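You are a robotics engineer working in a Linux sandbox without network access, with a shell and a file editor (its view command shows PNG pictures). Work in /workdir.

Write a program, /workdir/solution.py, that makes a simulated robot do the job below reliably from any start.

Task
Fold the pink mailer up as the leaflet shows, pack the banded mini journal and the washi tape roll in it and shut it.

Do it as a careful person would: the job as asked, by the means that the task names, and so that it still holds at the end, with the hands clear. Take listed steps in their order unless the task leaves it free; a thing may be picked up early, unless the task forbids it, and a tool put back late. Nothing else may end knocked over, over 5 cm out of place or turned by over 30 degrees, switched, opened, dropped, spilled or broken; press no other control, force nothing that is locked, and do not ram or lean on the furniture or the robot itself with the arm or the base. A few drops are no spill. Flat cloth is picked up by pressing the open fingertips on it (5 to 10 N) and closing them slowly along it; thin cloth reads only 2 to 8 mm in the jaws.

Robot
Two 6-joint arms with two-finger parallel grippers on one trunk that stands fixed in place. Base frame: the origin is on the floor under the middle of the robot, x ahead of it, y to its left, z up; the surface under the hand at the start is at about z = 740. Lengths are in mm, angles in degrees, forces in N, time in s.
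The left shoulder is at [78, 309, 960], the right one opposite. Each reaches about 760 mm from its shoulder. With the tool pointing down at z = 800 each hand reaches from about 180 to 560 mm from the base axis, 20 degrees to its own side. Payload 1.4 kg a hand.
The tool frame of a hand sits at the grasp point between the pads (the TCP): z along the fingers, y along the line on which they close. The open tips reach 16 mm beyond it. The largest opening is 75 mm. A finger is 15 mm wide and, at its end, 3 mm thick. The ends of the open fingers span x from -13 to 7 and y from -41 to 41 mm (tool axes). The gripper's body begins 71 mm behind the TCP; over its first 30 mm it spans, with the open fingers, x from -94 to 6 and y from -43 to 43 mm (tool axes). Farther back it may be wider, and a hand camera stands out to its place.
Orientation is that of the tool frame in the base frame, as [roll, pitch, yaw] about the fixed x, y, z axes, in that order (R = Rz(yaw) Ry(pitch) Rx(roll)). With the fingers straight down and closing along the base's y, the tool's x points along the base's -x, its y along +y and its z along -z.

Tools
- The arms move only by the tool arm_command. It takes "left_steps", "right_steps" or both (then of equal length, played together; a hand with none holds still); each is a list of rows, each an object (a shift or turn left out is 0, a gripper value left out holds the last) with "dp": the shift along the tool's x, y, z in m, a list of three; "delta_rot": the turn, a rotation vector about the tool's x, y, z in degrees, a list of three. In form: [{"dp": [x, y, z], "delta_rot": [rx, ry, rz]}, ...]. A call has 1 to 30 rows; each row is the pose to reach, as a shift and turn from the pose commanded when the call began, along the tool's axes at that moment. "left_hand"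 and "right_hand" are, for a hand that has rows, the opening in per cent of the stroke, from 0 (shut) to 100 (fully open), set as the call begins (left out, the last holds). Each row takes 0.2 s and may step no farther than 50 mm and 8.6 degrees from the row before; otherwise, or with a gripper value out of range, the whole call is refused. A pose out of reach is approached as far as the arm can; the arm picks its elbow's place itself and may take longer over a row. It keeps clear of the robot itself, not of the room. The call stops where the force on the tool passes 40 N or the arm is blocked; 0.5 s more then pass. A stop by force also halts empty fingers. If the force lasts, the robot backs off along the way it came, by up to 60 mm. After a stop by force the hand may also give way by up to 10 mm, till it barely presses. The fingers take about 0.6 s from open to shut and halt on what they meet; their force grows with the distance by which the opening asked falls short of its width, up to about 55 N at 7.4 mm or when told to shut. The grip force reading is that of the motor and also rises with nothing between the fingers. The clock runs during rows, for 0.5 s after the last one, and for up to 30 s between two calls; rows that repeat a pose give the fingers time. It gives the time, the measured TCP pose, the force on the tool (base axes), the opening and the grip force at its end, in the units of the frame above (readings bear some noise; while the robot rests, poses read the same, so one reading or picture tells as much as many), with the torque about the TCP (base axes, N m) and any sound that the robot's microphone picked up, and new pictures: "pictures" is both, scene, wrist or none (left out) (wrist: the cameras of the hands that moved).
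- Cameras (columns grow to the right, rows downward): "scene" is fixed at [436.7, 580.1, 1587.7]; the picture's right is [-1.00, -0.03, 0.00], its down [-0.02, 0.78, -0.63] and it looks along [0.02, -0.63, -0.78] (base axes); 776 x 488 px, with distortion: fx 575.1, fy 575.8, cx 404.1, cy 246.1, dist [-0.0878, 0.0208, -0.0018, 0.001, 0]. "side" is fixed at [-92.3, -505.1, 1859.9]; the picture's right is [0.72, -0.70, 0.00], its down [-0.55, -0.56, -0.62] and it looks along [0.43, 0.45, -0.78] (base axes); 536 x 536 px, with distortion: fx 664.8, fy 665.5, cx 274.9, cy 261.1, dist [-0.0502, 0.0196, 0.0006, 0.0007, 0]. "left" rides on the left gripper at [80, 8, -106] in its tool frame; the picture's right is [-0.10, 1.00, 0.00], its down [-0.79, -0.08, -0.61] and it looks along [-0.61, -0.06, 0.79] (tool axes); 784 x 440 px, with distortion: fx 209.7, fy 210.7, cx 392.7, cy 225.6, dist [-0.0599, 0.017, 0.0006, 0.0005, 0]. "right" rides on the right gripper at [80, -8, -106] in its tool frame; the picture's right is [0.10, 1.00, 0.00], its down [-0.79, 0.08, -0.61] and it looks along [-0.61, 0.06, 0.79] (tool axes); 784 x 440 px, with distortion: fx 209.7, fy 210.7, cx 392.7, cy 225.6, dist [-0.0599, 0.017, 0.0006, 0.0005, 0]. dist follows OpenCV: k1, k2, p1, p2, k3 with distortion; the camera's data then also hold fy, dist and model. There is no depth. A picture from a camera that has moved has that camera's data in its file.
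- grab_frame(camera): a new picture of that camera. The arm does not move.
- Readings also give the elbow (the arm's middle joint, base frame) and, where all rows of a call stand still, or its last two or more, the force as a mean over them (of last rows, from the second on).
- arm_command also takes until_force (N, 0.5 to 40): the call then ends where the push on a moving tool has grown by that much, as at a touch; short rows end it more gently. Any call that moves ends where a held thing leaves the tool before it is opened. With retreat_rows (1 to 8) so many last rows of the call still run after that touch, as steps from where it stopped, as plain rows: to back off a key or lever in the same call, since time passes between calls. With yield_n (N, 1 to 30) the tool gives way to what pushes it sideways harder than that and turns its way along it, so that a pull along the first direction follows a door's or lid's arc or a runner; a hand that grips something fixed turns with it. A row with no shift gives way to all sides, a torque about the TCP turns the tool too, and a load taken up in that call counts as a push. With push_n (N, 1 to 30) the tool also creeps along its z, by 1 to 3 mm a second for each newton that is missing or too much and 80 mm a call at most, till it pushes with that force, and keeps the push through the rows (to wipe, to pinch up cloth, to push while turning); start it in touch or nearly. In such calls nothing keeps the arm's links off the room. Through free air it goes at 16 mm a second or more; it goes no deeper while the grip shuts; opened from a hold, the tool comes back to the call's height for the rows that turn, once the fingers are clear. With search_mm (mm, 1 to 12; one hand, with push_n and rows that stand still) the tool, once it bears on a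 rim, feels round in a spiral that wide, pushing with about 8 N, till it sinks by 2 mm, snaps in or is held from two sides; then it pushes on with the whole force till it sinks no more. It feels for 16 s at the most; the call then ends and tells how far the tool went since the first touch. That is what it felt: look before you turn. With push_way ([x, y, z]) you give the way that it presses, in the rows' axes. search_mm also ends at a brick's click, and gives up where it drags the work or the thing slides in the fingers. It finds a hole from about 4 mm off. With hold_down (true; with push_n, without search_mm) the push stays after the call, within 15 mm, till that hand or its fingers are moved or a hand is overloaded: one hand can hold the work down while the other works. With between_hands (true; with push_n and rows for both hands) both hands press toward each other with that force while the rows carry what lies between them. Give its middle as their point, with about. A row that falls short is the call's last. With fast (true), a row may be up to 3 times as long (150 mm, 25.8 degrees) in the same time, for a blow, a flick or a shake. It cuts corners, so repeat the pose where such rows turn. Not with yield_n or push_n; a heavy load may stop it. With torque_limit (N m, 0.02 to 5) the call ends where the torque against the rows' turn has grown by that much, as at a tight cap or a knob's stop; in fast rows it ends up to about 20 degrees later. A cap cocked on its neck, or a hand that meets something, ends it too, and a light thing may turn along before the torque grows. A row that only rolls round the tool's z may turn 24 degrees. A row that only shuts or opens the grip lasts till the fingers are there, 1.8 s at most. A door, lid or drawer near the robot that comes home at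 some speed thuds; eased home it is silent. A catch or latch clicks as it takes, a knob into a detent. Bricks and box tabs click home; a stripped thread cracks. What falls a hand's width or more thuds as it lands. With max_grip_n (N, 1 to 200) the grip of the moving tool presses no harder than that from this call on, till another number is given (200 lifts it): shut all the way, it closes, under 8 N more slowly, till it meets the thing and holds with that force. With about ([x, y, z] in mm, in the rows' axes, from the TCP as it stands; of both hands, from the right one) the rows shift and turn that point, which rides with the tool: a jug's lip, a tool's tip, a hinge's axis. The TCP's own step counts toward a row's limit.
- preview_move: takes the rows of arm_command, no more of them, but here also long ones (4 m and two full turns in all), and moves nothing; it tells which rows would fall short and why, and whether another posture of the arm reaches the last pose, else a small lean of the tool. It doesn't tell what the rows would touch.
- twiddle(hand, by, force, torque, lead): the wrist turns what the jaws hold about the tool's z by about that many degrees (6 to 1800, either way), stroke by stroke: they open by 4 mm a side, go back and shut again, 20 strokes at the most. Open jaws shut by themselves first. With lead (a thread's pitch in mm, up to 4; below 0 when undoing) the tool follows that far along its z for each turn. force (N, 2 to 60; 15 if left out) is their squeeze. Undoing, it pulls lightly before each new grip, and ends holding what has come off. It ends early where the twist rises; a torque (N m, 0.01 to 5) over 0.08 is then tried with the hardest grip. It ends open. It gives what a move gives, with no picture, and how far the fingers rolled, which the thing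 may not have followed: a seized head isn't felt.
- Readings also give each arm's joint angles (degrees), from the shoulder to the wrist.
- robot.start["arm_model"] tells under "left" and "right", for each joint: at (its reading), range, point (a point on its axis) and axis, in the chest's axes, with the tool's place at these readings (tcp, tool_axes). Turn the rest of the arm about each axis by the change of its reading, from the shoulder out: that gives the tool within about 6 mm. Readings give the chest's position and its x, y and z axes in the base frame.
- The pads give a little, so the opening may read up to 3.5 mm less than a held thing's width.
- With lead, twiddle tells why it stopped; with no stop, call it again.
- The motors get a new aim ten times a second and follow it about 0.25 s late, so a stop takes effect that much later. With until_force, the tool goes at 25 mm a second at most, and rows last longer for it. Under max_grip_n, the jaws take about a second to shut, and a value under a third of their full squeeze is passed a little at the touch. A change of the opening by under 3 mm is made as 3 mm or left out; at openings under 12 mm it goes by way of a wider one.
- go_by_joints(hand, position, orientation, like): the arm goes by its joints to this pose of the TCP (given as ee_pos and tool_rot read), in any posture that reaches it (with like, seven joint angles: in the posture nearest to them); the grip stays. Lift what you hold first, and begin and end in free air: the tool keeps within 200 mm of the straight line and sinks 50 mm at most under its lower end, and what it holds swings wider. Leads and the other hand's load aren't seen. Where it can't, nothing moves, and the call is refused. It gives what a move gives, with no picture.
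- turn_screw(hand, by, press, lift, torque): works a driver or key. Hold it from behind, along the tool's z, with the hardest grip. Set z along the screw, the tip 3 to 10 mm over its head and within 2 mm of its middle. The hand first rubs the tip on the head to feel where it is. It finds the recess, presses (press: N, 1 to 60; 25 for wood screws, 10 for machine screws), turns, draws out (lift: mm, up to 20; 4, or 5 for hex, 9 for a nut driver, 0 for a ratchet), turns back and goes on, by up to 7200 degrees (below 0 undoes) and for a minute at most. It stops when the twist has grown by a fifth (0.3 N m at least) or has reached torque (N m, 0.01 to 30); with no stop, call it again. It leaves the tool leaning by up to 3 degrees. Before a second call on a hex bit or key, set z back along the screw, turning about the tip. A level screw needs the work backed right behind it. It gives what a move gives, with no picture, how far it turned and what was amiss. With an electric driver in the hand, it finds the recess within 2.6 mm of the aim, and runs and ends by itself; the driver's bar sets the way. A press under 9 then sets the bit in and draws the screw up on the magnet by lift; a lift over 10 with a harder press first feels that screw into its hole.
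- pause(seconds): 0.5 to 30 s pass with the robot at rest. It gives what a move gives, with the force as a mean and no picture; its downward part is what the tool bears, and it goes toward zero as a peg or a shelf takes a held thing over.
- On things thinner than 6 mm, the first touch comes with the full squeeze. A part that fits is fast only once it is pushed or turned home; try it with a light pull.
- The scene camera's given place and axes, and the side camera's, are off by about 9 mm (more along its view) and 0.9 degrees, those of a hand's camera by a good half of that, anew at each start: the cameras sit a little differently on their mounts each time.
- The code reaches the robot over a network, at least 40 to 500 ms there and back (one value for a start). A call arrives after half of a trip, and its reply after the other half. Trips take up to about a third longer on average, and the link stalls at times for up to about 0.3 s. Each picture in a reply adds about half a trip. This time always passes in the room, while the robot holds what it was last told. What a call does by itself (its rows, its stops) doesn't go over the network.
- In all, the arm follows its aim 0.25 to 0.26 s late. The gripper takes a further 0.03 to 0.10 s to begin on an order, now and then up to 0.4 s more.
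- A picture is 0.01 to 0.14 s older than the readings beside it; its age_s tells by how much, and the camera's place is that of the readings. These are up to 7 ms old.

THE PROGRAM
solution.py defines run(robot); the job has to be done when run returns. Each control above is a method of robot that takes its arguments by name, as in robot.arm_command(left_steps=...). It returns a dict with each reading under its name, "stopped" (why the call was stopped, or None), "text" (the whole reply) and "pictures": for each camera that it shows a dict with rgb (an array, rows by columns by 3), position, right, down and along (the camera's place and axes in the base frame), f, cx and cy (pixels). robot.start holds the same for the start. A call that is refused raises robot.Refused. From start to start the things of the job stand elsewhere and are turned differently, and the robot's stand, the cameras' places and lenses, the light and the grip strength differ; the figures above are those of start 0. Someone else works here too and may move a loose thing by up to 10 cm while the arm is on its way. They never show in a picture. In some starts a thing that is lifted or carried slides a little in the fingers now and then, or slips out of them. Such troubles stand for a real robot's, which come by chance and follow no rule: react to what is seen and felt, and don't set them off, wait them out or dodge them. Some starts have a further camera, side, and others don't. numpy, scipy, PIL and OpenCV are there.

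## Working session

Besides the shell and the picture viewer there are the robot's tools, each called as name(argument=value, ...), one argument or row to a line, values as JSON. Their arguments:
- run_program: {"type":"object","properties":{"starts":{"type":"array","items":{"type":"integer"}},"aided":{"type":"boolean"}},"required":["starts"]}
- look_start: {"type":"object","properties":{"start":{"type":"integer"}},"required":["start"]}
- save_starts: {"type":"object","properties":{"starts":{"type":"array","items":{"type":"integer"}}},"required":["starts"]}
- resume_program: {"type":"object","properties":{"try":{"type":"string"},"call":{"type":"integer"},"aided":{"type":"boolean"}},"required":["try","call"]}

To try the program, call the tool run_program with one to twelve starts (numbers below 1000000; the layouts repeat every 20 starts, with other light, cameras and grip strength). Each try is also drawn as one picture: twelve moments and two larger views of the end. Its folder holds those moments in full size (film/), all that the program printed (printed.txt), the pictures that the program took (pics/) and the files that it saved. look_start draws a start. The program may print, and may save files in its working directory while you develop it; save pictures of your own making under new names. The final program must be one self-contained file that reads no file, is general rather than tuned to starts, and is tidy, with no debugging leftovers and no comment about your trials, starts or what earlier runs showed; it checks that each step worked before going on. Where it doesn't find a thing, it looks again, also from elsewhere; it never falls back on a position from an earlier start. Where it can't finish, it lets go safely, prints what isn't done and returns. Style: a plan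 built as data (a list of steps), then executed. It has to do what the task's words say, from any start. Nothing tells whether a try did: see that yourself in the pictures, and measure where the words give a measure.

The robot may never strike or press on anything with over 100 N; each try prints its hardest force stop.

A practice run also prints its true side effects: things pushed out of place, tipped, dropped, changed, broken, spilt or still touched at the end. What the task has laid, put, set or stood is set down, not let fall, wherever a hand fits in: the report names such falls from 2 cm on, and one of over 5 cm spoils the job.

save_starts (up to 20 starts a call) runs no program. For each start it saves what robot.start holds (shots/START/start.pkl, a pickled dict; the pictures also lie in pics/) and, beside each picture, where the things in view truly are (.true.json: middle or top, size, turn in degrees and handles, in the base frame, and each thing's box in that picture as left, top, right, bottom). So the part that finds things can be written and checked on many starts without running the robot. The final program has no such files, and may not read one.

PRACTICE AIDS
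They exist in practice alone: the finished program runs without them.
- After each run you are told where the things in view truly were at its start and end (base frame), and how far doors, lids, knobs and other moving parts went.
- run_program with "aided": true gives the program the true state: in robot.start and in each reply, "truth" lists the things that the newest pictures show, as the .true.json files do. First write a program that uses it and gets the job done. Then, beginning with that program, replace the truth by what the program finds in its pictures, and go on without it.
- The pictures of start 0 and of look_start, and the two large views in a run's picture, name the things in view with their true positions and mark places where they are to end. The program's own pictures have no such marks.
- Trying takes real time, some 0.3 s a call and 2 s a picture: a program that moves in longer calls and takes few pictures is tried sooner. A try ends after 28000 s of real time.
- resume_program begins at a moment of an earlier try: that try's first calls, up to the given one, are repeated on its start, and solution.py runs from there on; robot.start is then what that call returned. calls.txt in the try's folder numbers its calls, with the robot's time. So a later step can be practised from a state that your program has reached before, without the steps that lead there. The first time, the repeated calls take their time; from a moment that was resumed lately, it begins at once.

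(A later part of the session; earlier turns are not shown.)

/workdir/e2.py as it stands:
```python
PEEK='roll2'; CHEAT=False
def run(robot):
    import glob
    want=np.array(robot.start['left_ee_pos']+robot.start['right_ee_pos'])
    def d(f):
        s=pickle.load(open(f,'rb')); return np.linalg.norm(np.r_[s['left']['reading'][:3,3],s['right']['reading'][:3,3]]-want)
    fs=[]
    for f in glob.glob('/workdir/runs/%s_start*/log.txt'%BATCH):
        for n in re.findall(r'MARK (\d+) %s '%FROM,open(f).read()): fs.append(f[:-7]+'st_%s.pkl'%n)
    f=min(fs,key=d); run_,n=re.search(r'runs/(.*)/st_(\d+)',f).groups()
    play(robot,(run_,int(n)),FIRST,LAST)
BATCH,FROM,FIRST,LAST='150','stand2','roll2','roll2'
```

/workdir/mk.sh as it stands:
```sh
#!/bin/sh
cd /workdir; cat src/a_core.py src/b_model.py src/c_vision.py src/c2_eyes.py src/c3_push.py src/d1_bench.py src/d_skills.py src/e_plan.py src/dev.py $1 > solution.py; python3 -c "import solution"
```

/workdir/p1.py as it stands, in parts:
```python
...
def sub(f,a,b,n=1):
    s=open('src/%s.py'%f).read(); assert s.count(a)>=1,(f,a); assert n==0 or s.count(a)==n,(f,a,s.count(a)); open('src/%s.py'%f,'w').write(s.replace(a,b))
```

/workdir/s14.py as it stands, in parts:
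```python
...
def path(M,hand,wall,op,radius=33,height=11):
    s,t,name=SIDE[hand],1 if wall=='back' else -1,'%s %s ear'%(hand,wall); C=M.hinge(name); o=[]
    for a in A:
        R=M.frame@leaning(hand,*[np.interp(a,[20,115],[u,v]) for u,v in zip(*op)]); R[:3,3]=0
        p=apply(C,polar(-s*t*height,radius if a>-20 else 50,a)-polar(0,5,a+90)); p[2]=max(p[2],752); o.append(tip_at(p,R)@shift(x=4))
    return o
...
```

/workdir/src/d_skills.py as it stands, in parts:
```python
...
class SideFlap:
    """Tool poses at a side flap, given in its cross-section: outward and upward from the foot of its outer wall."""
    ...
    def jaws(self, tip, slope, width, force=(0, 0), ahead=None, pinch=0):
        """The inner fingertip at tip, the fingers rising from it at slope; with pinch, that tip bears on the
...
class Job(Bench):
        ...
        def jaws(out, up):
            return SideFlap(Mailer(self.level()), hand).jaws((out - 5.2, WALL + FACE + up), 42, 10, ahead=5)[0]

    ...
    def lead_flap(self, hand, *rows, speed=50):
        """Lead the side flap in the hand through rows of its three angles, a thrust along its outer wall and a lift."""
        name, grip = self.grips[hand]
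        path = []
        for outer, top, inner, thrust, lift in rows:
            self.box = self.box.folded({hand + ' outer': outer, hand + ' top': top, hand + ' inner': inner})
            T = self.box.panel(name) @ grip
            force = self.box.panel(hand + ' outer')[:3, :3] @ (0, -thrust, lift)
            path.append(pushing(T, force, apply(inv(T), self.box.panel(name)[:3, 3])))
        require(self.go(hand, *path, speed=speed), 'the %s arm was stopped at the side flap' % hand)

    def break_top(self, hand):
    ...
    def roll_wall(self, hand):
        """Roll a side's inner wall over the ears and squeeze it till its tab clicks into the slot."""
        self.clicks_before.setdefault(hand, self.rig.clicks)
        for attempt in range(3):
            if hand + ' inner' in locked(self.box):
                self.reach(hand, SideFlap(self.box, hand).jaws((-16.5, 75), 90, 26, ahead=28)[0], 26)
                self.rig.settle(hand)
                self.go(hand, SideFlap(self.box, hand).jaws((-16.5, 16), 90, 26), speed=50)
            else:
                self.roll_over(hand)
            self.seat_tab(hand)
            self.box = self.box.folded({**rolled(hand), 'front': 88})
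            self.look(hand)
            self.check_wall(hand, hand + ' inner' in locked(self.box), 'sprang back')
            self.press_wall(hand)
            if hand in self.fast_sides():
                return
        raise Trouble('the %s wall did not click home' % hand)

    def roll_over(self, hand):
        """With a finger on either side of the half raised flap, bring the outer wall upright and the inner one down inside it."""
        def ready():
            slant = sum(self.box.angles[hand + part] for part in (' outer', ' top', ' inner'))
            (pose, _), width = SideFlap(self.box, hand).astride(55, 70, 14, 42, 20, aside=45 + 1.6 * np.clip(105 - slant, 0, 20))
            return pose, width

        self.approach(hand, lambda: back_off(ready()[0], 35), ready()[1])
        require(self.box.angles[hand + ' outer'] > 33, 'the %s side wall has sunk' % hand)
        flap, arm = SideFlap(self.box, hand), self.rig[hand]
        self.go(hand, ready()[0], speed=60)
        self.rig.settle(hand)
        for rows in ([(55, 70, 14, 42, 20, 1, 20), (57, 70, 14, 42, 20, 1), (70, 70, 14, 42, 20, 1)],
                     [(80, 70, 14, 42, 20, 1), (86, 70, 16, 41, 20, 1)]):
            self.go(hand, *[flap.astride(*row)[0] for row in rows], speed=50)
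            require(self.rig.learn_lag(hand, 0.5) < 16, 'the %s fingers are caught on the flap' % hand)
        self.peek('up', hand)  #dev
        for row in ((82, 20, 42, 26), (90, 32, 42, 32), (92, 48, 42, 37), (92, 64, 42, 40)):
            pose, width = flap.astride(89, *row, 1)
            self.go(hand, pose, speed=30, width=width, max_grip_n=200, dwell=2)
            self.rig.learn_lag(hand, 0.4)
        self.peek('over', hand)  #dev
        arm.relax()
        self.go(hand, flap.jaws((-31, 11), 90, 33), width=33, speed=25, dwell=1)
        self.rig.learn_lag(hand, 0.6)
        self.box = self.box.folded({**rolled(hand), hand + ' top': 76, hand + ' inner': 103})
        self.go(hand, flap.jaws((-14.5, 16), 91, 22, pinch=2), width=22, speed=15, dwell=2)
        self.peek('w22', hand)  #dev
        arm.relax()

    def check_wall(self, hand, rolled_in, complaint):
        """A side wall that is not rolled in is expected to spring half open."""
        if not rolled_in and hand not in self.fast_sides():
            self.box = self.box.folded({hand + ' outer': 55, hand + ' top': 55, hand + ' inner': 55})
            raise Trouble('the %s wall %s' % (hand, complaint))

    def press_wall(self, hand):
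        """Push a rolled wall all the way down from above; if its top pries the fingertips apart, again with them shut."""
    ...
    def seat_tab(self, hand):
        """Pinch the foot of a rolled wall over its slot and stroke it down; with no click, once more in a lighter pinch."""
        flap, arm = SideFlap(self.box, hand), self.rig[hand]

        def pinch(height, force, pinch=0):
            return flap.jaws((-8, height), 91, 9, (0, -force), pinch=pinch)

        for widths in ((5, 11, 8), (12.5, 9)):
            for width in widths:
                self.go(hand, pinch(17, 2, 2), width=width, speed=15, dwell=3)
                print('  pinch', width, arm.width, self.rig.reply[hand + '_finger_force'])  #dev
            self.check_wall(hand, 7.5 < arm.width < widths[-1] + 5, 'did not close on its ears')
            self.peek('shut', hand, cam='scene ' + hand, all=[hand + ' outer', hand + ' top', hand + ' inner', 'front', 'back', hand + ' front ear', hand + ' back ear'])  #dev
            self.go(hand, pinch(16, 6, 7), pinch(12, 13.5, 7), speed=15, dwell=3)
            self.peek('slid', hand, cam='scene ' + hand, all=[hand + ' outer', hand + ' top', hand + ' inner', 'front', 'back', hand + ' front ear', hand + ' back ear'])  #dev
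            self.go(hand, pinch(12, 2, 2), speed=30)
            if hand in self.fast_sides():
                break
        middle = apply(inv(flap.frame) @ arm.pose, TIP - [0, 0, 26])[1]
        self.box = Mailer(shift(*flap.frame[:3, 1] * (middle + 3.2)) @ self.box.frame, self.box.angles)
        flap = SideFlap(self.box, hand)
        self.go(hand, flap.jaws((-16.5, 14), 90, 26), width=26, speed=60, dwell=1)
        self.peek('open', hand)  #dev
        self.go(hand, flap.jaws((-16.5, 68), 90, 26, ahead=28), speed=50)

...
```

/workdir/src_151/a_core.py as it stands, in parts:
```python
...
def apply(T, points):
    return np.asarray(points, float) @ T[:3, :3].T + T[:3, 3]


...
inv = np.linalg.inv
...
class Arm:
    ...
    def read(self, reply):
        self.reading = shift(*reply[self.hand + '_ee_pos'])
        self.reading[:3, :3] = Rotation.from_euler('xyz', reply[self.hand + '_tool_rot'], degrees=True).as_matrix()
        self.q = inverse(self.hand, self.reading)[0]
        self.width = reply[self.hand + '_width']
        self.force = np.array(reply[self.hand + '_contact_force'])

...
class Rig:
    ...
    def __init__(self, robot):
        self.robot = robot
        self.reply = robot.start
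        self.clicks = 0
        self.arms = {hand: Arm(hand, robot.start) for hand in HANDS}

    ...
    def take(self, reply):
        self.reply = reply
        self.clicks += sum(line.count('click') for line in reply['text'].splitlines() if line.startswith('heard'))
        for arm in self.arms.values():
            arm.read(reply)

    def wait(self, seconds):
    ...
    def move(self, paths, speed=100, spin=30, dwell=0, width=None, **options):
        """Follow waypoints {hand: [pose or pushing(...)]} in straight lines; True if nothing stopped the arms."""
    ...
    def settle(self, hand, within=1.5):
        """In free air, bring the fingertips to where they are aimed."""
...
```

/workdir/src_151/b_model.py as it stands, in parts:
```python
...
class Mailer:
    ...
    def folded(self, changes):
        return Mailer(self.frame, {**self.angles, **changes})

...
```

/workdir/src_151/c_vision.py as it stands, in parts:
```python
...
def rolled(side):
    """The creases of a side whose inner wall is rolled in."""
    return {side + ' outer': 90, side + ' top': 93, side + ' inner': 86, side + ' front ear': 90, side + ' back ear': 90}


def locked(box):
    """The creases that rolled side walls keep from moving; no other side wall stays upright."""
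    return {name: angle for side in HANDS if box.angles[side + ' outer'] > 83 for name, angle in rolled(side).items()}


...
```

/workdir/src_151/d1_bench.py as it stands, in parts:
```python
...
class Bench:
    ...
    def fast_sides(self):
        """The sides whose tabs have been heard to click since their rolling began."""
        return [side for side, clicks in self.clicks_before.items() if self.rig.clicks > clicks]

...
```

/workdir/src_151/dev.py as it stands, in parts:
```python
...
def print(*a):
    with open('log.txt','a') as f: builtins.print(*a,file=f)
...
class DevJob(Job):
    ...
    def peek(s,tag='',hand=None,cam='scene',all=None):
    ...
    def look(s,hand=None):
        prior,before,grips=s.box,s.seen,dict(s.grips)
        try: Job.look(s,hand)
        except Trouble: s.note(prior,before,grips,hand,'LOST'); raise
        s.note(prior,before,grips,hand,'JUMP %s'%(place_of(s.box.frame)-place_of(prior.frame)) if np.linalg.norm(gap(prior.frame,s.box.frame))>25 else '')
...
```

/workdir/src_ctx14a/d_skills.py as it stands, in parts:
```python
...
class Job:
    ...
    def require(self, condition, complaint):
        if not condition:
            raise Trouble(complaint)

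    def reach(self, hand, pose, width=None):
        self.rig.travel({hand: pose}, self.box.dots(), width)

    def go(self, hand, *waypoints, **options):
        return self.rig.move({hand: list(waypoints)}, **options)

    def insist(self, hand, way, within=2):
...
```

resume_program(
  try="150_start23",
  call=446,
  aided=true,
)

```text
start 23: the program ran to its end; ended at 793 s after 70 calls; force stops 0; side effects: mailer is still touched; mailer left side is still touched; mailer left inner is still touched; mailer front is still touched; picture: runs/156_start23/film.png
truly, at the start (base frame, mm): pink mailer middle [379.0, -17.0, 741.0], turned -102.0 degrees; banded mini journal middle [346.0, -327.0, 752.0], turned 100.0 degrees; pink mailer inside top [383.0, -18.0, 743.0], turned -102.0 degrees; washi tape roll middle [440.0, -317.0, 752.0], turned -84.0 degrees; pink mailer front wall middle [301.0, -1.0, 741.0], turned to 0.0 degrees (shut 90.0, open 0.0); pink mailer left front ear middle [324.0, 104.0, 741.0], turned to -0.0 degrees (shut 90.0, open 0.0); pink mailer right front ear middle [280.0, -106.0, 741.0], turned to -0.0 degrees (shut 90.0, open 0.0); pink mailer left outer wall middle [403.0, 98.0, 741.0], turned to -0.0 degrees (shut 90.0, open 0.0); pink mailer right outer wall middle [355.0, -132.0, 741.0], turned to -0.0 degrees (shut 90.0, open 0.0); pink mailer left wall top middle [410.0, 130.0, 741.0], turned to -0.0 degrees (shut 90.0, open 0.0); pink mailer back wall middle [458.0, -34.0, 741.0], turned to -0.0 degrees (shut 90.0, open 0.0); pink mailer right wall top middle [348.0, -164.0, 741.0], turned to -0.0 degrees (shut 90.0, open 0.0); pink mailer left inner wall middle [417.0, 160.0, 741.0], turned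 to -0.0 degrees (shut 90.0, open 0.0); pink mailer left back ear middle [479.0, 72.0, 741.0], turned to 0.0 degrees (shut 90.0, open 0.0); order board middle [386.0, -323.0, 742.0], turned 96.0 degrees; pink mailer right inner wall middle [342.0, -195.0, 741.0], turned to -0.0 degrees (shut 90.0, open 0.0)
truly, at the end (base frame, mm): pink mailer middle [400.0, 96.0, 741.0], turned -89.0 degrees; banded mini journal middle [346.0, -327.0, 752.0], turned 100.0 degrees; washi tape roll middle [440.0, -317.0, 752.0], turned -84.0 degrees; pink mailer left front ear middle [368.0, 180.0, 770.0], turned to 89.8 degrees (shut 90.0, open 0.0); pink mailer left outer wall middle [398.0, 184.0, 771.0], turned to 90.3 degrees (shut 90.0, open 0.0); pink mailer left wall top middle [398.0, 180.0, 800.0], turned to 80.6 degrees (shut 90.0, open 0.0); pink mailer front wall middle [347.0, 95.0, 770.0], turned to 88.0 degrees (shut 90.0, open 0.0); pink mailer right inner wall middle [401.0, 14.0, 771.0], turned to 85.8 degrees (shut 90.0, open 0.0); pink mailer right front ear middle [371.0, 10.0, 770.0], turned to 89.4 degrees (shut 90.0, open 0.0); pink mailer right outer wall middle [401.0, 7.0, 771.0], turned to 89.5 degrees (shut 90.0, open 0.0); pink mailer right back ear middle [430.0, 11.0, 769.0], turned to 89.4 degrees (shut 90.0, open 0.0); pink mailer right wall top middle [401.0, 11.0, 799.0], turned to 93.5 degrees (shut 90.0, open 0.0); pink mailer back wall middle [451.0, 97.0, 771.0], turned to 89.4 degrees (shut 90.0, open 0.0); pink mailer left lid wing middle [451.0, 195.0, 850.0], turned to -0.2 degrees (shut 90.0, open 0.0); pink mailer lid middle [453.0, 97.0, 849.0], turned to -1.1 degrees (shut 90.0, open 0.0); pink mailer right lid wing middle [455.0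, -1.0, 850.0], turned to -1.0 degrees (shut 90.0, open 0.0)
truly, parts that move: pink mailer front wall turns from 90 (shut) to 0 (open) degrees: 0 at the start, 0 to 88.1 on the way, 88 at the end; pink mailer left front ear turns from 90 (shut) to 0 (open) degrees: -0 at the start, -0 to 90.1 on the way, 89.8 at the end; pink mailer right front ear turns from 90 (shut) to 0 (open) degrees: -0 at the start, -0 to 89.4 on the way, 89.4 at the end; pink mailer left outer wall turns from 90 (shut) to 0 (open) degrees: -0 at the start, -0 to 90.4 on the way, 90.3 at the end; pink mailer right outer wall turns from 90 (shut) to 0 (open) degrees: -0 at the start, -0 to 89.5 on the way, 89.5 at the end; pink mailer left wall top turns from 90 (shut) to 0 (open) degrees: -0 at the start, -0 to 99.2 on the way, 80.6 at the end; pink mailer back wall turns from 90 (shut) to 0 (open) degrees: -0 at the start, -0 to 89.4 on the way, 89.4 at the end; pink mailer right wall top turns from 90 (shut) to 0 (open) degrees: -0 at the start, -0 to 94.3 on the way, 93.5 at the end
CRASH roll2 512 KeyError()
```

```bash
cd /workdir && grep -v 'agreed' runs/156_start23/log.txt | cut -c1-60 | head -40
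```

```text
  451 look 5 rbe off [ 0 -1 -2  0  0  0]  
  455 up lid=-2(1) lfe=90(87) lo=90(49) lt=65(45) li=12(9) o
  460 over lid=-2(1) lo=89(49) lt=98(45) li=54(9) off [ 0 -1
462 STOP stopped in row 5 (left hand): the held thing left t
  467 w22 lid=-1(1) lt=87(76) li=78(103) off [ 2 -1 -2  0  0
5:8.5/38
E 12.2:12.6/0 0:10.2/5
E 12.2:13.3/0 0:9.2/5
E 12.2:12.2/0 0:9.5/4
E 12.2:12.2/0 0:8.8/29
E 12.2:11.9/0 0:9.2/8
E 12.2:12.2/0 0:9.5/4
F 11:10.5/1 0:8.8/20
F 11:10.2/0 0:9.2/8
486 !! heard: click
F 11:12.6/0 0:8.8/30
F 11:10.9/0 0:9.2/17
F 11:14.3/0 0:9.2/8
F 11:10.5/2 0:8.8/21
G 12.2:11.9/0 8.5:9.2/7
G 12.2:12.2/0 8.5:9.5/5
G 12.2:12.6/0 8.5:8.8/29
G 12.2:11.9/0 8.5:9.2/8
G 12.2:12.2/0 8.5:9.5/4
H 11:11.6/0 0:9.2/8
H 11:10.5/0 0:8.8/21
H 11:10.9/0 0:9.2/7
H 11:10.5/1 0:8.8/20
H 11:11.2/0 0:9.5/7
Traceback (most recent call last):
  File "solution.py", line 2421, in play
    SETUP(j); left=execute(j,plan); t=j.rig.robot.truth; pic
                   ~~~~~~~^^^^^^^^
  File "solution.py", line 2301, in execute
    perform(job, waiting[0])
    ~~~~~~~^^^^^^^^^^^^^^^^^
  File "solution.py", line 2284, in perform
    step.action[0](job, *step.action[1:])
    ~~~~~~~~~~~~~~^^^^^^^^^^^^^^^^^^^^^^^
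  File "solution.py", line 1781, in roll_wall
```

```bash
cd /workdir && cp solution_151.py solution.py && cat p1.py && diff -r src src_151 | head -30; grep -h 'STOP' runs/154_start23/log.txt | grep -v 'left the tool' | cut -c1-260 | head -4; grep -h 'STOP' runs/1[345]*_start*/log.txt | grep -v 'left the tool' | sed 's/^[0-9]* STOP//; s/[0-9.]\+/N/g' | cut -c1-110 | sort | uniq -c | sort -rn | head
```

```text
import re
def sub(f,a,b,n=1):
    s=open('src/%s.py'%f).read(); assert s.count(a)>=1,(f,a); assert n==0 or s.count(a)==n,(f,a,s.count(a)); open('src/%s.py'%f,'w').write(s.replace(a,b))
diff -r src/d_skills.py src_151/d_skills.py
504c504
<             self.peek('shut', hand, cam='scene ' + hand, all=[hand + ' outer', hand + ' top', hand + ' inner', 'front', 'back', hand + ' front ear', hand + ' back ear'])  #dev
---
>             self.peek('shut', hand, all=[hand + ' outer', hand + ' top', hand + ' inner'])  #dev
506c506
<             self.peek('slid', hand, cam='scene ' + hand, all=[hand + ' outer', hand + ' top', hand + ' inner', 'front', 'back', hand + ' front ear', hand + ' back ear'])  #dev
---
>             self.peek('slid', hand, all=[hand + ' outer', hand + ' top', hand + ' inner'])  #dev
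505 STOP ('stopped in row 6 (left hand): the force on the tool passed its limit at 46 N (the readings are from after the stop); the commanded pose is now the measured one', [371.7, 177.5, 823.5], [0.0, 0.2, 2.9], [25.6, 9.6, 0.0, 136.1, 4.9, 104.1, 21.8])
509 STOP ('stopped in row 15 (left hand): the force on the tool passed its limit at 40 N (the readings are from after the stop); the commanded pose is now the measured one', [372.9, 176.0, 822.8], [-0.5, -0.9, 1.7], [26.5, 10.0, 0.0, 136.1, 4.0, 105.5, 21.7])
513 STOP ('stopped in row 14 (left hand): the force on the tool passed its limit at 43 N (the readings are from after the stop); the commanded pose is now the measured one', [372.9, 176.5, 822.8], [-0.5, -0.1, 1.5], [26.8, 10.1, 0.0, 135.9, 4.4, 106.2, 21.3])
517 STOP ('stopped in row 14 (left hand): the force on the tool passed its limit at 44 N (the readings are from after the stop); the commanded pose is now the measured one', [374.6, 175.2, 822.9], [-0.8, 0.5, 2.8], [26.9, 10.3, 0.0, 136.0, 3.7, 106.2, 21.2])
     12  ('stopped in row N (left hand): the force on the tool passed its limit at N N (the readings are from after th
      5  ('stopped in row N (right hand): the arm was blocked; the commanded pose is now the measured one', [N, N, N],
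      2  ('stopped in row N (right hand): the arm was blocked (hand on something outside); the commanded pose is now t
```

```bash
cd /workdir && sed -n '800,900p' src/d_skills.py; sed -n 1,80p runs/154_start23/log.txt | cut -c1-200
```

```text
        arm.relax()
        self.go(hand, on_top(92, 0, 62, 10), speed=14, dwell=2)
        self.peek('down', hand, all=['lid', 'flap'])  #dev
        self.rig.wait(20)
        self.box = self.box.folded({'lid': 90, 'flap': 90})
        self.go(hand, on_top(90, 0, 62, 0), on_top(90, 0, 62, 0, 50), speed=40)
        self.peek('shut', hand, all=['lid', 'flap'])  #dev

    def press_lid(self, hand):
        """Press the lid home near its front edge."""
        self.pin(hand, (10, -28, WALL + CARD), leaning(hand, 60, 30), 12)
        self.rig.wait(15)
        proud = apply(inv(self.level()) @ self.rig[hand].pose, TIP)[2] - WALL - CARD
        print('  proud %.1f' % proud)  #dev
        self.unpin(hand)
        self.box = self.box.folded({'lid': 90, 'flap': 90})
        require(proud < 7, 'something keeps the lid from shutting')

    def wait_clear(self):
        self.rig.wait(20)

    def change_hold(self, hold):
        """End the present hold, park the free hands and take up the new one."""
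        old, self.hold = self.hold, hold
        if old and old[1] in self.grips:
            self.let_go(old[1])
        elif old and old[1] in self.pins:
            self.unpin(old[1])
        for hand in HANDS:
            if hand not in self.grips and not (hold and hand == hold[1]):
                self.park(hand)
        if hold:
            if old:
                self.look()
            hold[0](self, *hold[1:])

    def withdraw(self, hand):
        """Stop pressing, open the jaws a little if they hold something, and draw the fingers out."""
        arm = self.rig[hand]
        arm.relax()
        T = arm.pose
        if hand not in self.grips and self.clear(hand):
            return
        self.go(hand, T, speed=60)
        self.go(hand, T, width=min(STROKE, arm.width + 15 * (arm.width > 1)), max_grip_n=200, dwell=2)
        self.draw_back(hand)
        self.grips.pop(hand, None)
        self.pins.discard(hand)

    def regroup(self):
        """After trouble: put down what is held, take both hands away and look."""
        if self.taken is not None and self.rig['right'].width > 10:
            self.reach('right', shift(z=35) @ self.taken)
            self.go('right', shift(z=10) @ self.taken, speed=60)
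            self.go('right', self.taken, speed=14)
            self.withdraw('right')
        self.taken = None
        for hand in [hand for hand in self.grips if self.rig[hand].width <= 1 or hand == 'right']:
            self.withdraw(hand)
        if self.grips:
            with suppress(Trouble):
                self.look()
            place = place_of(self.box.frame) if self.pins or self.grips['left'][0] != 'left inner' else (368, 205, -93)
            with suppress(Trouble):
                self.bring(self.stand(self.box, *place), speed=60)
        for hand in sorted(HANDS, key=lambda hand: hand in self.pins):
            self.withdraw(hand)
        self.hold = None
        if self.eyes.calibrated:
            with suppress(Trouble):
                self.look()
            self.change_hold(None)
            self.look()
  451 look 4 rbe off [ 0 -1 -2  0  0  0]  
  456 up lid=-2(1) lfe=90(87) lo=90(49) lt=65(45) li=12(9) off [ 0 -1 -2  0  0  0] | err [ 0.9 -0.7  0.3] F [-0.5  2.4 -3.7] w 57.5
  461 over lid=-2(1) lo=89(49) lt=98(45) li=54(9) off [ 0 -1 -2  0  0  0] | err [-0.8  0.6  2.4] F [-0.1 -1.   3.1] w 25.8
463 STOP stopped in row 4 (left hand): the held thing left the tool; the comman
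  agreed left True [ 0.  -0.3  0.   0.   0.   0. ] None
  agreed right True [ 1.3 -1.4  0.3 -0.  -0.1 -0.3] None
  468 w22 lt=82(76) li=83(103) off [-1 -1 -2  0  0 -1] | err [ 2.7  3.7 -1.2] F [ 1.2  0.5 -0.8] w 21.8
  pinch 5 8.8 37.3
  pinch 11 11.6 3.8
  pinch 8 8.8 21.0
  473 shut lo=90 lt=68 li=112 front=88 back=89 lfe=90 lbe~90 off [-1 -2 -2  0  0 -1] | err [-1.3  1.1 -2.2] F [1.1 2.3 0.9] w 8.8
  476 slid lo=90 lt=69 li=111 front=88 back=89 lfe=90 lbe~90 off [-1 -2 -2  0  0 -1] | err [-0.9 -0.2  2.7] F [ 0.5 -0.9 14. ] w 8.8
  pinch 12.5 12.9 0.1
479 STOP stopped in row 4 (left hand): the held thing left the tool; the comman
  agreed left True [ 0.2 -0.4  0.1 -0.2 -0.  -0. ] None
  agreed right True [ 0.4 -1.1  0.2 -0.3  0.1 -0.2] None
  pinch 9 8.5 51.7
  485 shut lo=90 lt=68 li=112 front=88 back=89 lfe=90 lbe~90 off [ 1 -1 -2  0  0 -1] | err [ 0.5 -1.4 -3.3] F [-0.3  2.   1.7] w 8.5
  488 slid lo=90 lt=68 li=112 front=88 back=89 lfe=90 lbe~90 off [ 1 -1 -2  0  0 -1] | err [ 0.6 -2.1  1.6] F [-0.9 -0.9 16.9] w 8.5
  491 open lt=69(76) li=94(103) off [-1 -1 -2  0  0 -1] | err [ 2.7 -0.5 -0.3] F [1.2 0.4 0.3] w 26.5
  496 look 67 li lfe=86(90) lbe=85(90) lo=52(90) lt=54(93) li=64(86) off [ 3  0 -1  0  0  0]  
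  501 pressed front=88 back=89 lo=52 lt=54 li=67 off [ 3  0 -1  0  0  0] | err [ 3.  -0.2 -1.1] F [-0.4 -0.3 15.2] w 2.7
505 STOP ('stopped in row 6 (left hand): the force on the tool passed its limit at 46 N (the readings are from after the stop); the commanded pose is now the measured one', [371.7, 177.5, 823.5], [0.0
  agreed left True [ 1.7 -1.2  0.3 -0.3 -0.4  0.1] None
  agreed right True [ 0.3 -0.8 -0.6 -0.2  0.  -0.2] None
509 STOP ('stopped in row 15 (left hand): the force on the tool passed its limit at 40 N (the readings are from after the stop); the commanded pose is now the measured one', [372.9, 176.0, 822.8], [-0
  agreed left True [ 0.6 -1.   0.6 -0.1 -0.1  0. ] None
  agreed right True [ 1.3 -0.7  0.2  0.1 -0.1 -0.1] None
  pinch 5 5.8 0.1
513 STOP ('stopped in row 14 (left hand): the force on the tool passed its limit at 43 N (the readings are from after the stop); the commanded pose is now the measured one', [372.9, 176.5, 822.8], [-0
  agreed left True [ 1.2 -0.4  0.9 -0.2 -0.3  0.1] None
  agreed right True [ 0.3  0.1  0.3  0.1 -0.1 -0.1] None
  pinch 11 10.5 0.1
517 STOP ('stopped in row 14 (left hand): the force on the tool passed its limit at 44 N (the readings are from after the stop); the commanded pose is now the measured one', [374.6, 175.2, 822.9], [-0
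  agreed left True [ 0.  -0.6  0.4 -0.1 -0.1 -0.1] None
  agreed right True [ 1.4 -0.2  0.8  0.1 -0.2 -0.1] None
  pinch 8 7.8 0.1
  522 shut lo=52 lt=48 li=72 front=88 back=89 lfe=88 lbe=86 off [ 4  1 -2  0  0  0] | err [0.5 0.  0.3] F [-0.1  0.5  1.2] w 7.8
523 STOP ('stopped in row 14 (left hand): the force on the tool passed its limit at 40 N (the readings are from after the stop); the commanded pose is now the measured one', [374.6, 174.2, 822.9], [-1
  agreed left True [ 0.2 -0.4  0.5 -0.1 -0.1 -0.2] None
  agreed right True [ 0.7 -0.3  0.3  0.1 -0.1  0. ] None
  528 slid lo=53 lt=48 li=72 front=88 back=89 lfe=88 lbe=86 off [ 4  1 -2  1  0  0] | err [0.4 0.2 0.4] F [-0.3 -0.2  0.9] w 7.8
529 STOP ('stopped in row 8 (left hand): the force on the tool passed its limit at 46 N (the readings are from after the stop); the commanded pose is now the measured one', [374.1, 174.3, 822.9], [-0.
  agreed left True [ 0.7 -0.6  0.7 -0.1 -0.2 -0.1] None
  agreed right True [ 0.8 -0.4  0.3  0.  -0.2 -0. ] None
533 STOP ('stopped in row 14 (left hand): the force on the tool passed its limit at 44 N (the readings are from after the stop); the commanded pose is now the measured one', [374.4, 173.8, 823.1], [-0
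  agreed left True [ 0.2 -1.4  0.7 -0.1 -0.2 -0.2] None
  agreed right True [ 0.7  0.5  0.8  0.2 -0.3 -0. ] None
  pinch 12.5 12.9 0.2
537 STOP ('stopped in row 15 (left hand): the force on the tool passed its limit at 42 N (the readings are from after the stop); the commanded pose is now the measured one', [374.8, 172.1, 822.7], [-1
  agreed left True [ 0.3 -0.5  0.5 -0.1 -0.1 -0.1] None
  agreed right True [ 0.6 -0.7  0.4  0.   0.   0. ] None
  pinch 9 9.9 0.0
  542 shut lo=54 lt=48 li=73 front=88 back=89 lfe=91 lbe=90 off [ 4  3 -2  1  0 -1] | err [0.5 0.3 0.5] F [ 0.3 -0.6  0.5] w 9.9
543 STOP ('stopped in row 14 (left hand): the force on the tool passed its limit at 42 N (the readings are from after the stop); the commanded pose is now the measured one', [375.9, 170.1, 823.0], [-0
  agreed left True [ 0.2 -0.1  0.3 -0.  -0.1  0. ] None
  agreed right True [ 0.4  0.1  0.4  0.1 -0.2 -0. ] None
  548 slid lo=54 lt=48 li=72 front=88 back=89 lfe=90 lbe=89 off [ 5  3 -1  0  0 -1] | err [0.2 0.2 0.1] F [ 0.4 -0.9 -0. ] w 9.9
549 STOP ('stopped in row 8 (left hand): the force on the tool passed its limit at 42 N (the readings are from after the stop); the commanded pose is now the measured one', [375.9, 169.2, 823.0], [-0.
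  agreed left True [ 0.1 -0.6  0.4  0.   0.   0. ] None
  agreed right True [ 0.5 -0.3  0.3  0.1 -0.2 -0.2] None
552 STOP ('stopped in row 6 (right hand): the arm was blocked (hand on something outside); the commanded pose is now the measured one', [399.9, 81.0, 769.8], [1.0, -0.6, -0.5], [46.5, 42.9, 0.0, 106.4
  agreed left True [0.1 0.  0.  0.  0.  0. ] None
  agreed right True [ 1.1 -1.9 -0.4 -0.3  0.1 -0.3] None
  556 open lid=-1(2) lo=56(90) lt=40(93) li=80(86) off [ 16  16  -2  -1   1 -18] | err [17.5 35.  40.5] F [-2.7 -8.2 18.5] w 25.8
  561 look 5 lfe lfe=86(90) lt=49(56) li=67(62) off [ 0 -1 -2  0  0  0]  
roll2: the left wall sprang back
MARK 561 TROUBLE roll2 t=815 [ 403   80 -100    0    0   -1] front=88 back=88 lfe=90 lbe=90 lo=55 lt=55 li=55 rfe=90 rbe=90 ro=90 rt=93 ri=86
  571 look 4 lfe lfe=86(90) lt=49(57) li=67(61) off [ 1 -1 -2  0  0  0]  
  577 look 4 lbe lfe=86(90) lbe=85(90) lt=49(58) li=67(61) off [ 1 -1 -2  0  0  0]  
MARK 577 regrouped t=831 [ 404   81 -100    0    0   -1] front=88 back=88 lfe=90 lbe=90 lo=51 lt=58 li=61 rfe=90 rbe=90 ro=90 rt=93 ri=86
  583 look 4 lbe lfe=86(90) lbe=85(89) lt=49(56) li=67(62) off [ 0 -1 -2  0  0  1]  
  586 in lfe=86(90) lbe=85(89) lt=49(56) li=67(62) off [ 0 -1 -2  0  0  0] | err [-1.   1.5  3.8] F [ 0.2 -1.2  1.4] w 33.7
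  588 bitten lfe=86(90) lbe=85(89) lt=49(56) li=67(62) | err [0.2 0.9 4.2] F [-0.5  0.7  0.5] w 2.7
  594 look 4 lfe lbe=85(89) lt=49(54) li=67(63)  
  602 look 4 lfe lt=49(56) off [ 1 -2 -2  0  0  0]  
  607 look 1 lw lt=49(55) li=67(62)  
  610 pinned lfe=86(89) lbe=85(88) lt=49(55) li=67(62) off [ 1 -2 -1  0  0  0] | err [-5.7  2.1  2.1] F [ 1.   1.6 16.4] w 0.0
  615 look 4 rbe lt=49(55) li=67(62) off [ 1 -1 -2  0  0  0]  
  622 up lo=83(51) lt=49(55) li=67(62) off [ 1 -1 -2  0  0  0] | err [-0.1 -0.3 -0.1] F [-1.7  0.1 -1.6] w 57.5
```

```bash
cd /workdir && cut -c1-260 runs/152_start203/log.txt | head -30; ls runs/152_start203 runs/151_start203; cat runs/151_start203/printed.txt; grep -n -i 'block' runs/151_start20[035]/calls.txt | cut -c1-250; grep -n 'def follow' -A45 src/c_vision.py src/c2_eyes.py | cut -c1-220
```

```text
runs/151_start203:
calls.txt
film
film.png
pics
printed.txt
solution.py

runs/152_start203:
calls.txt
film
film.png
printed.txt
solution.py
crease the right side wall: the right arm was stopped at the side flap
The mailer is folded, packed and shut.
src/c_vision.py:412:def follow(box, before, views, grip=None, held=()):
src/c_vision.py-413-    """The mailer in the views, where it is expected as box and was last seen as before.
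src/c_vision.py-414-    grip is the pose of a hand that has it aloft, and held are the panels that cannot have sprung."""
src/c_vision.py-415-    starts = [view.pose for view in views]
src/c_vision.py-416-
src/c_vision.py-417-    def fitted(guess, *others):
src/c_vision.py-418-        for view, start in zip(views, starts):
src/c_vision.py-419-            view.pose = start
src/c_vision.py-420-        creases = np.array([min(14, 5 + max(abs(guess.angles[name] - other.angles[name]) for other in others) / 3) for name in CREASES])
src/c_vision.py-421-        creases[np.isin(CREASES, list(locked(guess)))] = 0.1
src/c_vision.py-422-        return fit(guess, views, np.r_[(8, 8, 2, 0.7, 0.7, 3) if grip is None else (8, 8, 8, 5, 5, 5), creases])[0]
src/c_vision.py-423-
src/c_vision.py-424-    def slipped(box):
src/c_vision.py-425-        for angle in (-15, -5, 5, 15):
src/c_vision.py-426-            yield Mailer(grip @ rot(y=angle) @ inv(grip) @ box.frame, box.angles)
src/c_vision.py-427-
src/c_vision.py-428-    def sprung(box):
src/c_vision.py-429-        return (other for other in refolded(box) if all(np.allclose(other.panel(name), box.panel(name)) for name in held))
src/c_vision.py-430-
src/c_vision.py-431-    box = climb(box.placed(*place_of(box.frame)), views, displaced) if grip is None else climb(box, views, slipped)
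src/c_vision.py-432-    found = fitted(box, before)
src/c_vision.py-433-    if grip is None and support(found, views) < 0.5:
src/c_vision.py-434-        found = max(found, fitted(climb(find(box, views), views, displaced), before), key=coverage(box, views))
src/c_vision.py-435-    other = climb(found, views, sprung)
src/c_vision.py-436-    if other is not found:
src/c_vision.py-437-        found = fitted(other.folded(locked(other)), before, found)
src/c_vision.py-438-    return found.folded(locked(found))cut: runs/152_start203/log.txt: No such file or directory
```

```bash
cd /workdir && grep -h -B3 -A2 'was blocked' runs/1[345]*_start*/log.txt | grep -v agreed | cut -c1-250 | head -50; grep -n 'def locked' -B3 -A12 src/*.py | cut -c1-200 | grep -v old_
```

```text
  772 tuck (54, 122) lid=24 flap=120 off [ 1 -8 -2  0  0 -3] | err [ 3.6 10.4  5.7] F [-4.2  7.2 -0. ] w 46.2
  774 tuck (61, 122) lid=31 flap=120 off [ 2 -9 -2  0  0 -4] | err [3.5 8.  7.4] F [1.4 1.9 1.3] w 46.2
  776 tuck (67, 120) lid=36 flap=120 off [  2 -10  -2   0   0  -4] | err [3.2 6.8 9.7] F [1.  2.3 3.2] w 46.2
777 STOP ('stopped in row 5 (right hand): the arm was blocked; the commanded pose is now the measured one', [403.1, 71.9, 850.2], [0.3, -0.9, 0.3], [48.5, 28.5, 0.0, 121.7, -26.7, 82.5, -46.8])
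--
  288 scoop | err [-5.1 -0.5 -1.3] F [ 2.2 -0.2  1.1] w 44.4
  289 scoop | err [-2.  -1.8 -0.4] F [ 1.3 -0.4  0.3] w 44.4
  293 bitten | err [-9.1  3.6  5.2] F [-2.6  0.5  0.1] w 2.0
295 STOP ('stopped in row 9 (right hand): the arm was blocked; the commanded pose is now the measured one', [361.1, 63.2, 794.9], [0.7, 0.2, 0.8], [53.9, 59.6, 0.0, 57.2, 61.1, 110.5, 45.0])
--
rbe: the right hand is caught on something
MARK 232 TROUBLE rbe t=404 [385 216 -89   0   0   2] front=76 back=69 lfe=-8 lbe=-6 lt=47 li=11 rfe=-3 rbe=-3
  239 look 46 ri rw=0(-6) rt=1(40)  
241 STOP ('stopped in row 7 (right hand): the arm was blocked; the commanded pose is now the measured one', [368.8, 10.4, 913.9], [-6.0, -5.1, -1.7], [38.5, 43.1, 0.0, 61.2, 71.8, 82.1, 39.7])
--
  301 break 26 | err [-4.1  1.  -0.7] F [-2.8 -1.9  0.4] w 2.1
  302 break 40 | err [-2.3 -0.7 -2.4] F [11.1 -3.6  2.3] w 2.1
  303 break 64 | err [ 1.8 -0.9 -3.6] F [14.5 -3.7  2.6] w 2.1
304 STOP ('stopped in row 5 (right hand): the arm was blocked; the commanded pose is now the measured one', [366.8, 57.2, 802.0], [0.6, 0.4, 0.6], [53.2, 57.5, 0.0, 59.7, 60.5, 112.3, 49.8])
--
rbe: the right hand is caught on something
MARK 200 TROUBLE rbe t=363 [388 207 -88   0   0   2] front=78 back=69 lfe=-9 lbe=-5 lt=48 li=9 rfe=-4 rbe=-4
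  207 look 42 ri lt=44(49) rw=0(-8) rt=1(37)  
209 STOP ('stopped in row 7 (right hand): the arm was blocked; the commanded pose is now the measured one', [367.1, 0.5, 913.5], [-6.4, -4.6, -2.1], [37.7, 41.2, 0.0, 64.4, 70.7, 82.1, 38.6])
--
  684 tuck | err [-0.4  3.  -0.7] F [-0.9 -0.2 -0.4] w 2.0
  685 tuck | err [-0.7  0.1 -0.5] F [-0.3 -0.5  2.6] w 2.0
  686 tuck 80 | err [-2.7  0.4  2.6] F [0.4 0.6 3.6] w 3.0
687 STOP ('stopped in row 2 (right hand): the arm was blocked (hand on something outside); the commanded pose is now the measured one', [412.1, 60.3, 903.7], [0.6, 0.0, 0.6], [53.6, 29.5, 0.0, 133.7, -58.9, 99.8, -73.1])
--
549 STOP ('stopped in row 8 (left hand): the force on the tool passed its limit at 42 N (the readings are from after the stop); the commanded pose is now the measured one', [375.9, 169.2, 823.0], [-0.5, -0.9, 4.4], [27.3, 10.4, 0.0, 136.0, 2.6, 105.4
552 STOP ('stopped in row 6 (right hand): the arm was blocked (hand on something outside); the commanded pose is now the measured one', [399.9, 81.0, 769.8], [1.0, -0.6, -0.5], [46.5, 42.9, 0.0, 106.4, -12.9, 81.5, -11.8])
src/c_vision.py-404-    return {side + ' outer': 90, side + ' top': 93, side + ' inner': 86, side + ' front ear': 90, side + ' back ear': 90}
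src/c_vision.py-405-
src/c_vision.py-406-
src/c_vision.py:407:def locked(box):
src/c_vision.py-408-    """The creases that rolled side walls keep from moving; no other side wall stays upright."""
src/c_vision.py-409-    return {name: angle for side in HANDS if box.angles[side + ' outer'] > 83 for name, angle in rolled(side).items()}
src/c_vision.py-410-
src/c_vision.py-411-
src/c_vision.py-412-def follow(box, before, views, grip=None, held=()):
src/c_vision.py-413-    """The mailer in the views, where it is expected as box and was last seen as before.
src/c_vision.py-414-    grip is the pose of a hand that has it aloft, and held are the panels that cannot have sprung."""
src/c_vision.py-415-    starts = [view.pose for view in views]
src/c_vision.py-416-
src/c_vision.py-417-    def fitted(guess, *others):
src/c_vision.py-418-        for view, start in zip(views, starts):
src/c_vision.py-419-            view.pose = start
```

```bash
cd /workdir && cat runs/152_start203/printed.txt | cut -c1-1500; tail -5 runs/152_start203/calls.txt | cut -c1-300; cat runs/152_start203/solution.py | tail -30 | cut -c1-200; for s in 200 203 205; do grep -n 'go_by_joints' runs/151_start$s/calls.txt | cut -c1-90 | head -8 | tr '\n' ';'; echo; done
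```

```text
stopped in row 5 (right hand): the arm was blocked; the commanded pose is now the measured one
right_ee_pos: [360.8, 65.0, 799.9]
right_contact_force: [1.7, 0.7, 1.3]
right_finger_force: 52.2
right_joint angles: [54.0, 57.9, 0.0, 59.3, 59.7, 110.6, 46.4]
251 397.0 s arm_command
252 398.2 s arm_command
253 400.0 s arm_command
254 401.4 s arm_command
255 403.5 s arm_command
def run(robot):
    r = robot.start
    print(r.get('stopped'))
    for l in r['text'].split('\n'):
        if l.startswith('right_') and any(k in l for k in ('pos', 'force', 'joint')) or 'reach' in l: print(l[:260])
5:5 5.7 s go_by_joints;7:7 10.9 s go_by_joints;250:250 466.2 s go_by_joints;251:251 467.3 s go_by_joints;475:475 848.6 s go_by_joints;476:476 849.7 s go_by_joints;486:486 867.7 s go_by_joints;487:487 868.8 s go_by_joints;
5:5 4.0 s go_by_joints;7:7 6.9 s go_by_joints;256:256 404.3 s go_by_joints;257:257 405.1 s go_by_joints;355:355 536.7 s go_by_joints;356:356 537.5 s go_by_joints;366:366 552.8 s go_by_joints;367:367 553.6 s go_by_joints;
5:5 6.8 s go_by_joints;7:7 11.4 s go_by_joints;272:272 566.2 s go_by_joints;273:273 567.4 s go_by_joints;503:503 1002.3 s go_by_joints;504:504 1003.6 s go_by_joints;562:562 1104.1 s go_by_joints;563:563 1105.4 s go_by_joints;
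```

```bash
cd /workdir && grep -n 'def refolded' -A28 src/c_vision.py | cut -c1-220; grep -n 'def climb' -A22 src/c_vision.py | cut -c1-220
```

```text
389:def refolded(box):
390-    for name, change in product(CREASES, (-80, -40, -15, 15, 40, 80)):
391-        if (-75 if 'wing' in name else -20) < box.angles[name] + change < MOST_FOLDED.get(name.split()[-1], 95):
392-            yield box.folded({name: box.angles[name] + change})
393-    for side, angles in product(HANDS, FLAP_STATES):
394-        yield box.folded(dict(zip((side + ' outer', side + ' top', side + ' inner'), angles)))
395-
396-
397-def displaced(box):
398-    for step, size in product(np.diag([1, 1, 0.5]), (-40, -12, 12, 40)):
399-        yield box.placed(*place_of(box.frame) + size * step)
400-
401-
402-def rolled(side):
403-    """The creases of a side whose inner wall is rolled in."""
404-    return {side + ' outer': 90, side + ' top': 93, side + ' inner': 86, side + ' front ear': 90, side + ' back ear': 90}
405-
406-
407-def locked(box):
408-    """The creases that rolled side walls keep from moving; no other side wall stays upright."""
409-    return {name: angle for side in HANDS if box.angles[side + ' outer'] > 83 for name, angle in rolled(side).items()}
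410-
411-
412-def follow(box, before, views, grip=None, held=()):
413-    """The mailer in the views, where it is expected as box and was last seen as before.
414-    grip is the pose of a hand that has it aloft, and held are the panels that cannot have sprung."""
415-    starts = [view.pose for view in views]
416-
417-    def fitted(guess, *others):
373:def climb(box, views, variants):
374-    """Go from variant to variant of the mailer for as long as it then covers the pink markedly better."""
375-    covered = coverage(box, views)
376-    for _ in range(20):
377-        other = max(variants(box), key=covered)
378-        if covered(other) < covered(box) + MARKED:
379-            break
380-        box = other
381-    return box
382-
383-
384-MARKED = 500
385-MOST_FOLDED = {'ear': 110, 'wing': 110, 'inner': 110, 'top': 100, 'flap': 100}
386-FLAP_STATES = [(0, 0, 0), (0, 50, 10), (25, 45, 10), (50, 50, 10), (52, 55, 63), (75, 70, 70), (90, 93, 86)]
387-
388-
389-def refolded(box):
390-    for name, change in product(CREASES, (-80, -40, -15, 15, 40, 80)):
391-        if (-75 if 'wing' in name else -20) < box.angles[name] + change < MOST_FOLDED.get(name.split()[-1], 95):
392-            yield box.folded({name: box.angles[name] + change})
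393-    for side, angles in product(HANDS, FLAP_STATES):
394-        yield box.folded(dict(zip((side + ' outer', side + ' top', side + ' inner'), angles)))
395-
```

```bash
cd /workdir && cat > p2.py <<'E'
from p1 import sub
import re
s=open('src/d_skills.py').read()
a=s.index("        self.clicks_before.setdefault(hand, self.rig.clicks)\n"); b=s.index("    def roll_over(self, hand):")
s=s[:a]+'''        self.clicks_before.setdefault(hand, self.rig.clicks)
        if hand + ' inner' in locked(self.box):
            self.reach(hand, SideFlap(self.box, hand).jaws((-16.5, 75), 90, 26, ahead=28)[0], 26)
            self.rig.settle(hand)
            self.go(hand, SideFlap(self.box, hand).jaws((-16.5, 16), 90, 26), speed=30)
        else:
            self.roll_over(hand)
        self.seat_tab(hand)
        self.box = self.box.folded({**rolled(hand), 'front': 88})
        self.look(hand)
        self.check_wall(hand, hand + ' inner' in locked(self.box), 'sprang back')
        self.press_wall(hand)

'''+s[b:]
a=s.index('        """Pinch the foot of a rolled wall over its slot and stroke it down;'); b=s.index("        middle = apply(inv(flap.frame) @ arm.pose")
s=s[:a]+'''        """Pinch the foot of a rolled wall over its slot and stroke it down till it clicks; only a light pinch lets it slide."""
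        flap, arm = SideFlap(self.box, hand), self.rig[hand]

        def pinch(height, force, pinch):
            return flap.jaws((-8, height), 91, 9, (0, -force), pinch=pinch)

        self.go(hand, pinch(17, 2, 2), width=5, max_grip_n=200, speed=15, dwell=3)
        print('  pinch', 5, arm.width, arm.squeeze)  #dev
        self.check_wall(hand, 7.5 < arm.width < 13, 'did not close on its ears')
        for _ in range(8):
            self.go(hand, pinch(17, 2, 2), width=12.2, speed=15, dwell=3)
            self.go(hand, pinch(17, 2, 2), width=8.5, max_grip_n=7, dwell=7)
            print('  pinch', 8.5, arm.width, arm.squeeze)  #dev
            self.peek('shut', hand, all=[hand + ' outer', hand + ' top', hand + ' inner'])  #dev
            if arm.squeeze < 14:
                self.go(hand, pinch(16, 6, 7), pinch(12, 13.5, 7), speed=15, dwell=3)
                self.peek('slid', hand, all=[hand + ' outer', hand + ' top', hand + ' inner'])  #dev
                self.go(hand, pinch(12, 2, 2), speed=30)
                if hand in self.fast_sides():
                    break
'''+s[b:]
open('src/d_skills.py','w').write(s)
sub('d_skills',"self.go(hand, flap.jaws((-16.5, 14), 90, 26), width=26, speed=60, dwell=1)","self.go(hand, flap.jaws((-16.5, 14), 90, 26), width=26, max_grip_n=200, speed=60, dwell=1)")
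sub('d_skills',"""        require(self.go(hand, *path, speed=speed), 'the %s arm was stopped at the side flap' % hand)
""","""        if not self.go(hand, *path, speed=speed):
            require(self.go(hand, (T, 0.6 * path[-1][1]), speed=speed), 'the %s arm was stopped at the side flap' % hand)
""")
sub('a_core',"""        self.width = reply[self.hand + '_width']
""","""        self.width, self.squeeze = reply[self.hand + '_width'], reply[self.hand + '_finger_force']
""")
sub('a_core',"""        self.clicks = 0
""","""        self.clicks = self.knocks = 0
""")
sub('a_core',"""        for arm in self.arms.values():
            arm.read(reply)
""","""        self.knocks += 'passed its limit' in (reply['stopped'] or '')
        for arm in self.arms.values():
            arm.read(reply)
""")
sub('d1_bench',"""        return self.rig.move({hand: list(waypoints)}, **options)
""","""        knocks = self.rig.knocks
        unhindered = self.rig.move({hand: list(waypoints)}, **options)
        require(self.rig.knocks == knocks, 'the %s hand ran into something' % hand)
        return unhindered
""")
E
python3 p2.py && grep -n "\.force\b" src/[a-e]*.py | grep -v '#dev' | grep -v dev.py | cut -c1-160; cat go.sh; ./mk.sh e2.py
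```

```text
src/a_core.py:226:        self.force = np.array(reply[self.hand + '_contact_force'])
#!/bin/sh
# go.sh TRY CALL first last [PEEK steps] [extra python]
cd /workdir
if [ "$1" = "-" ]; then st=None; else st="('$1',$2)"; fi
printf "PEEK='$5'\n$6\ndef run(robot): play(robot,$st,'$3','$4')\n" > e.py; ./mk.sh e.py
```

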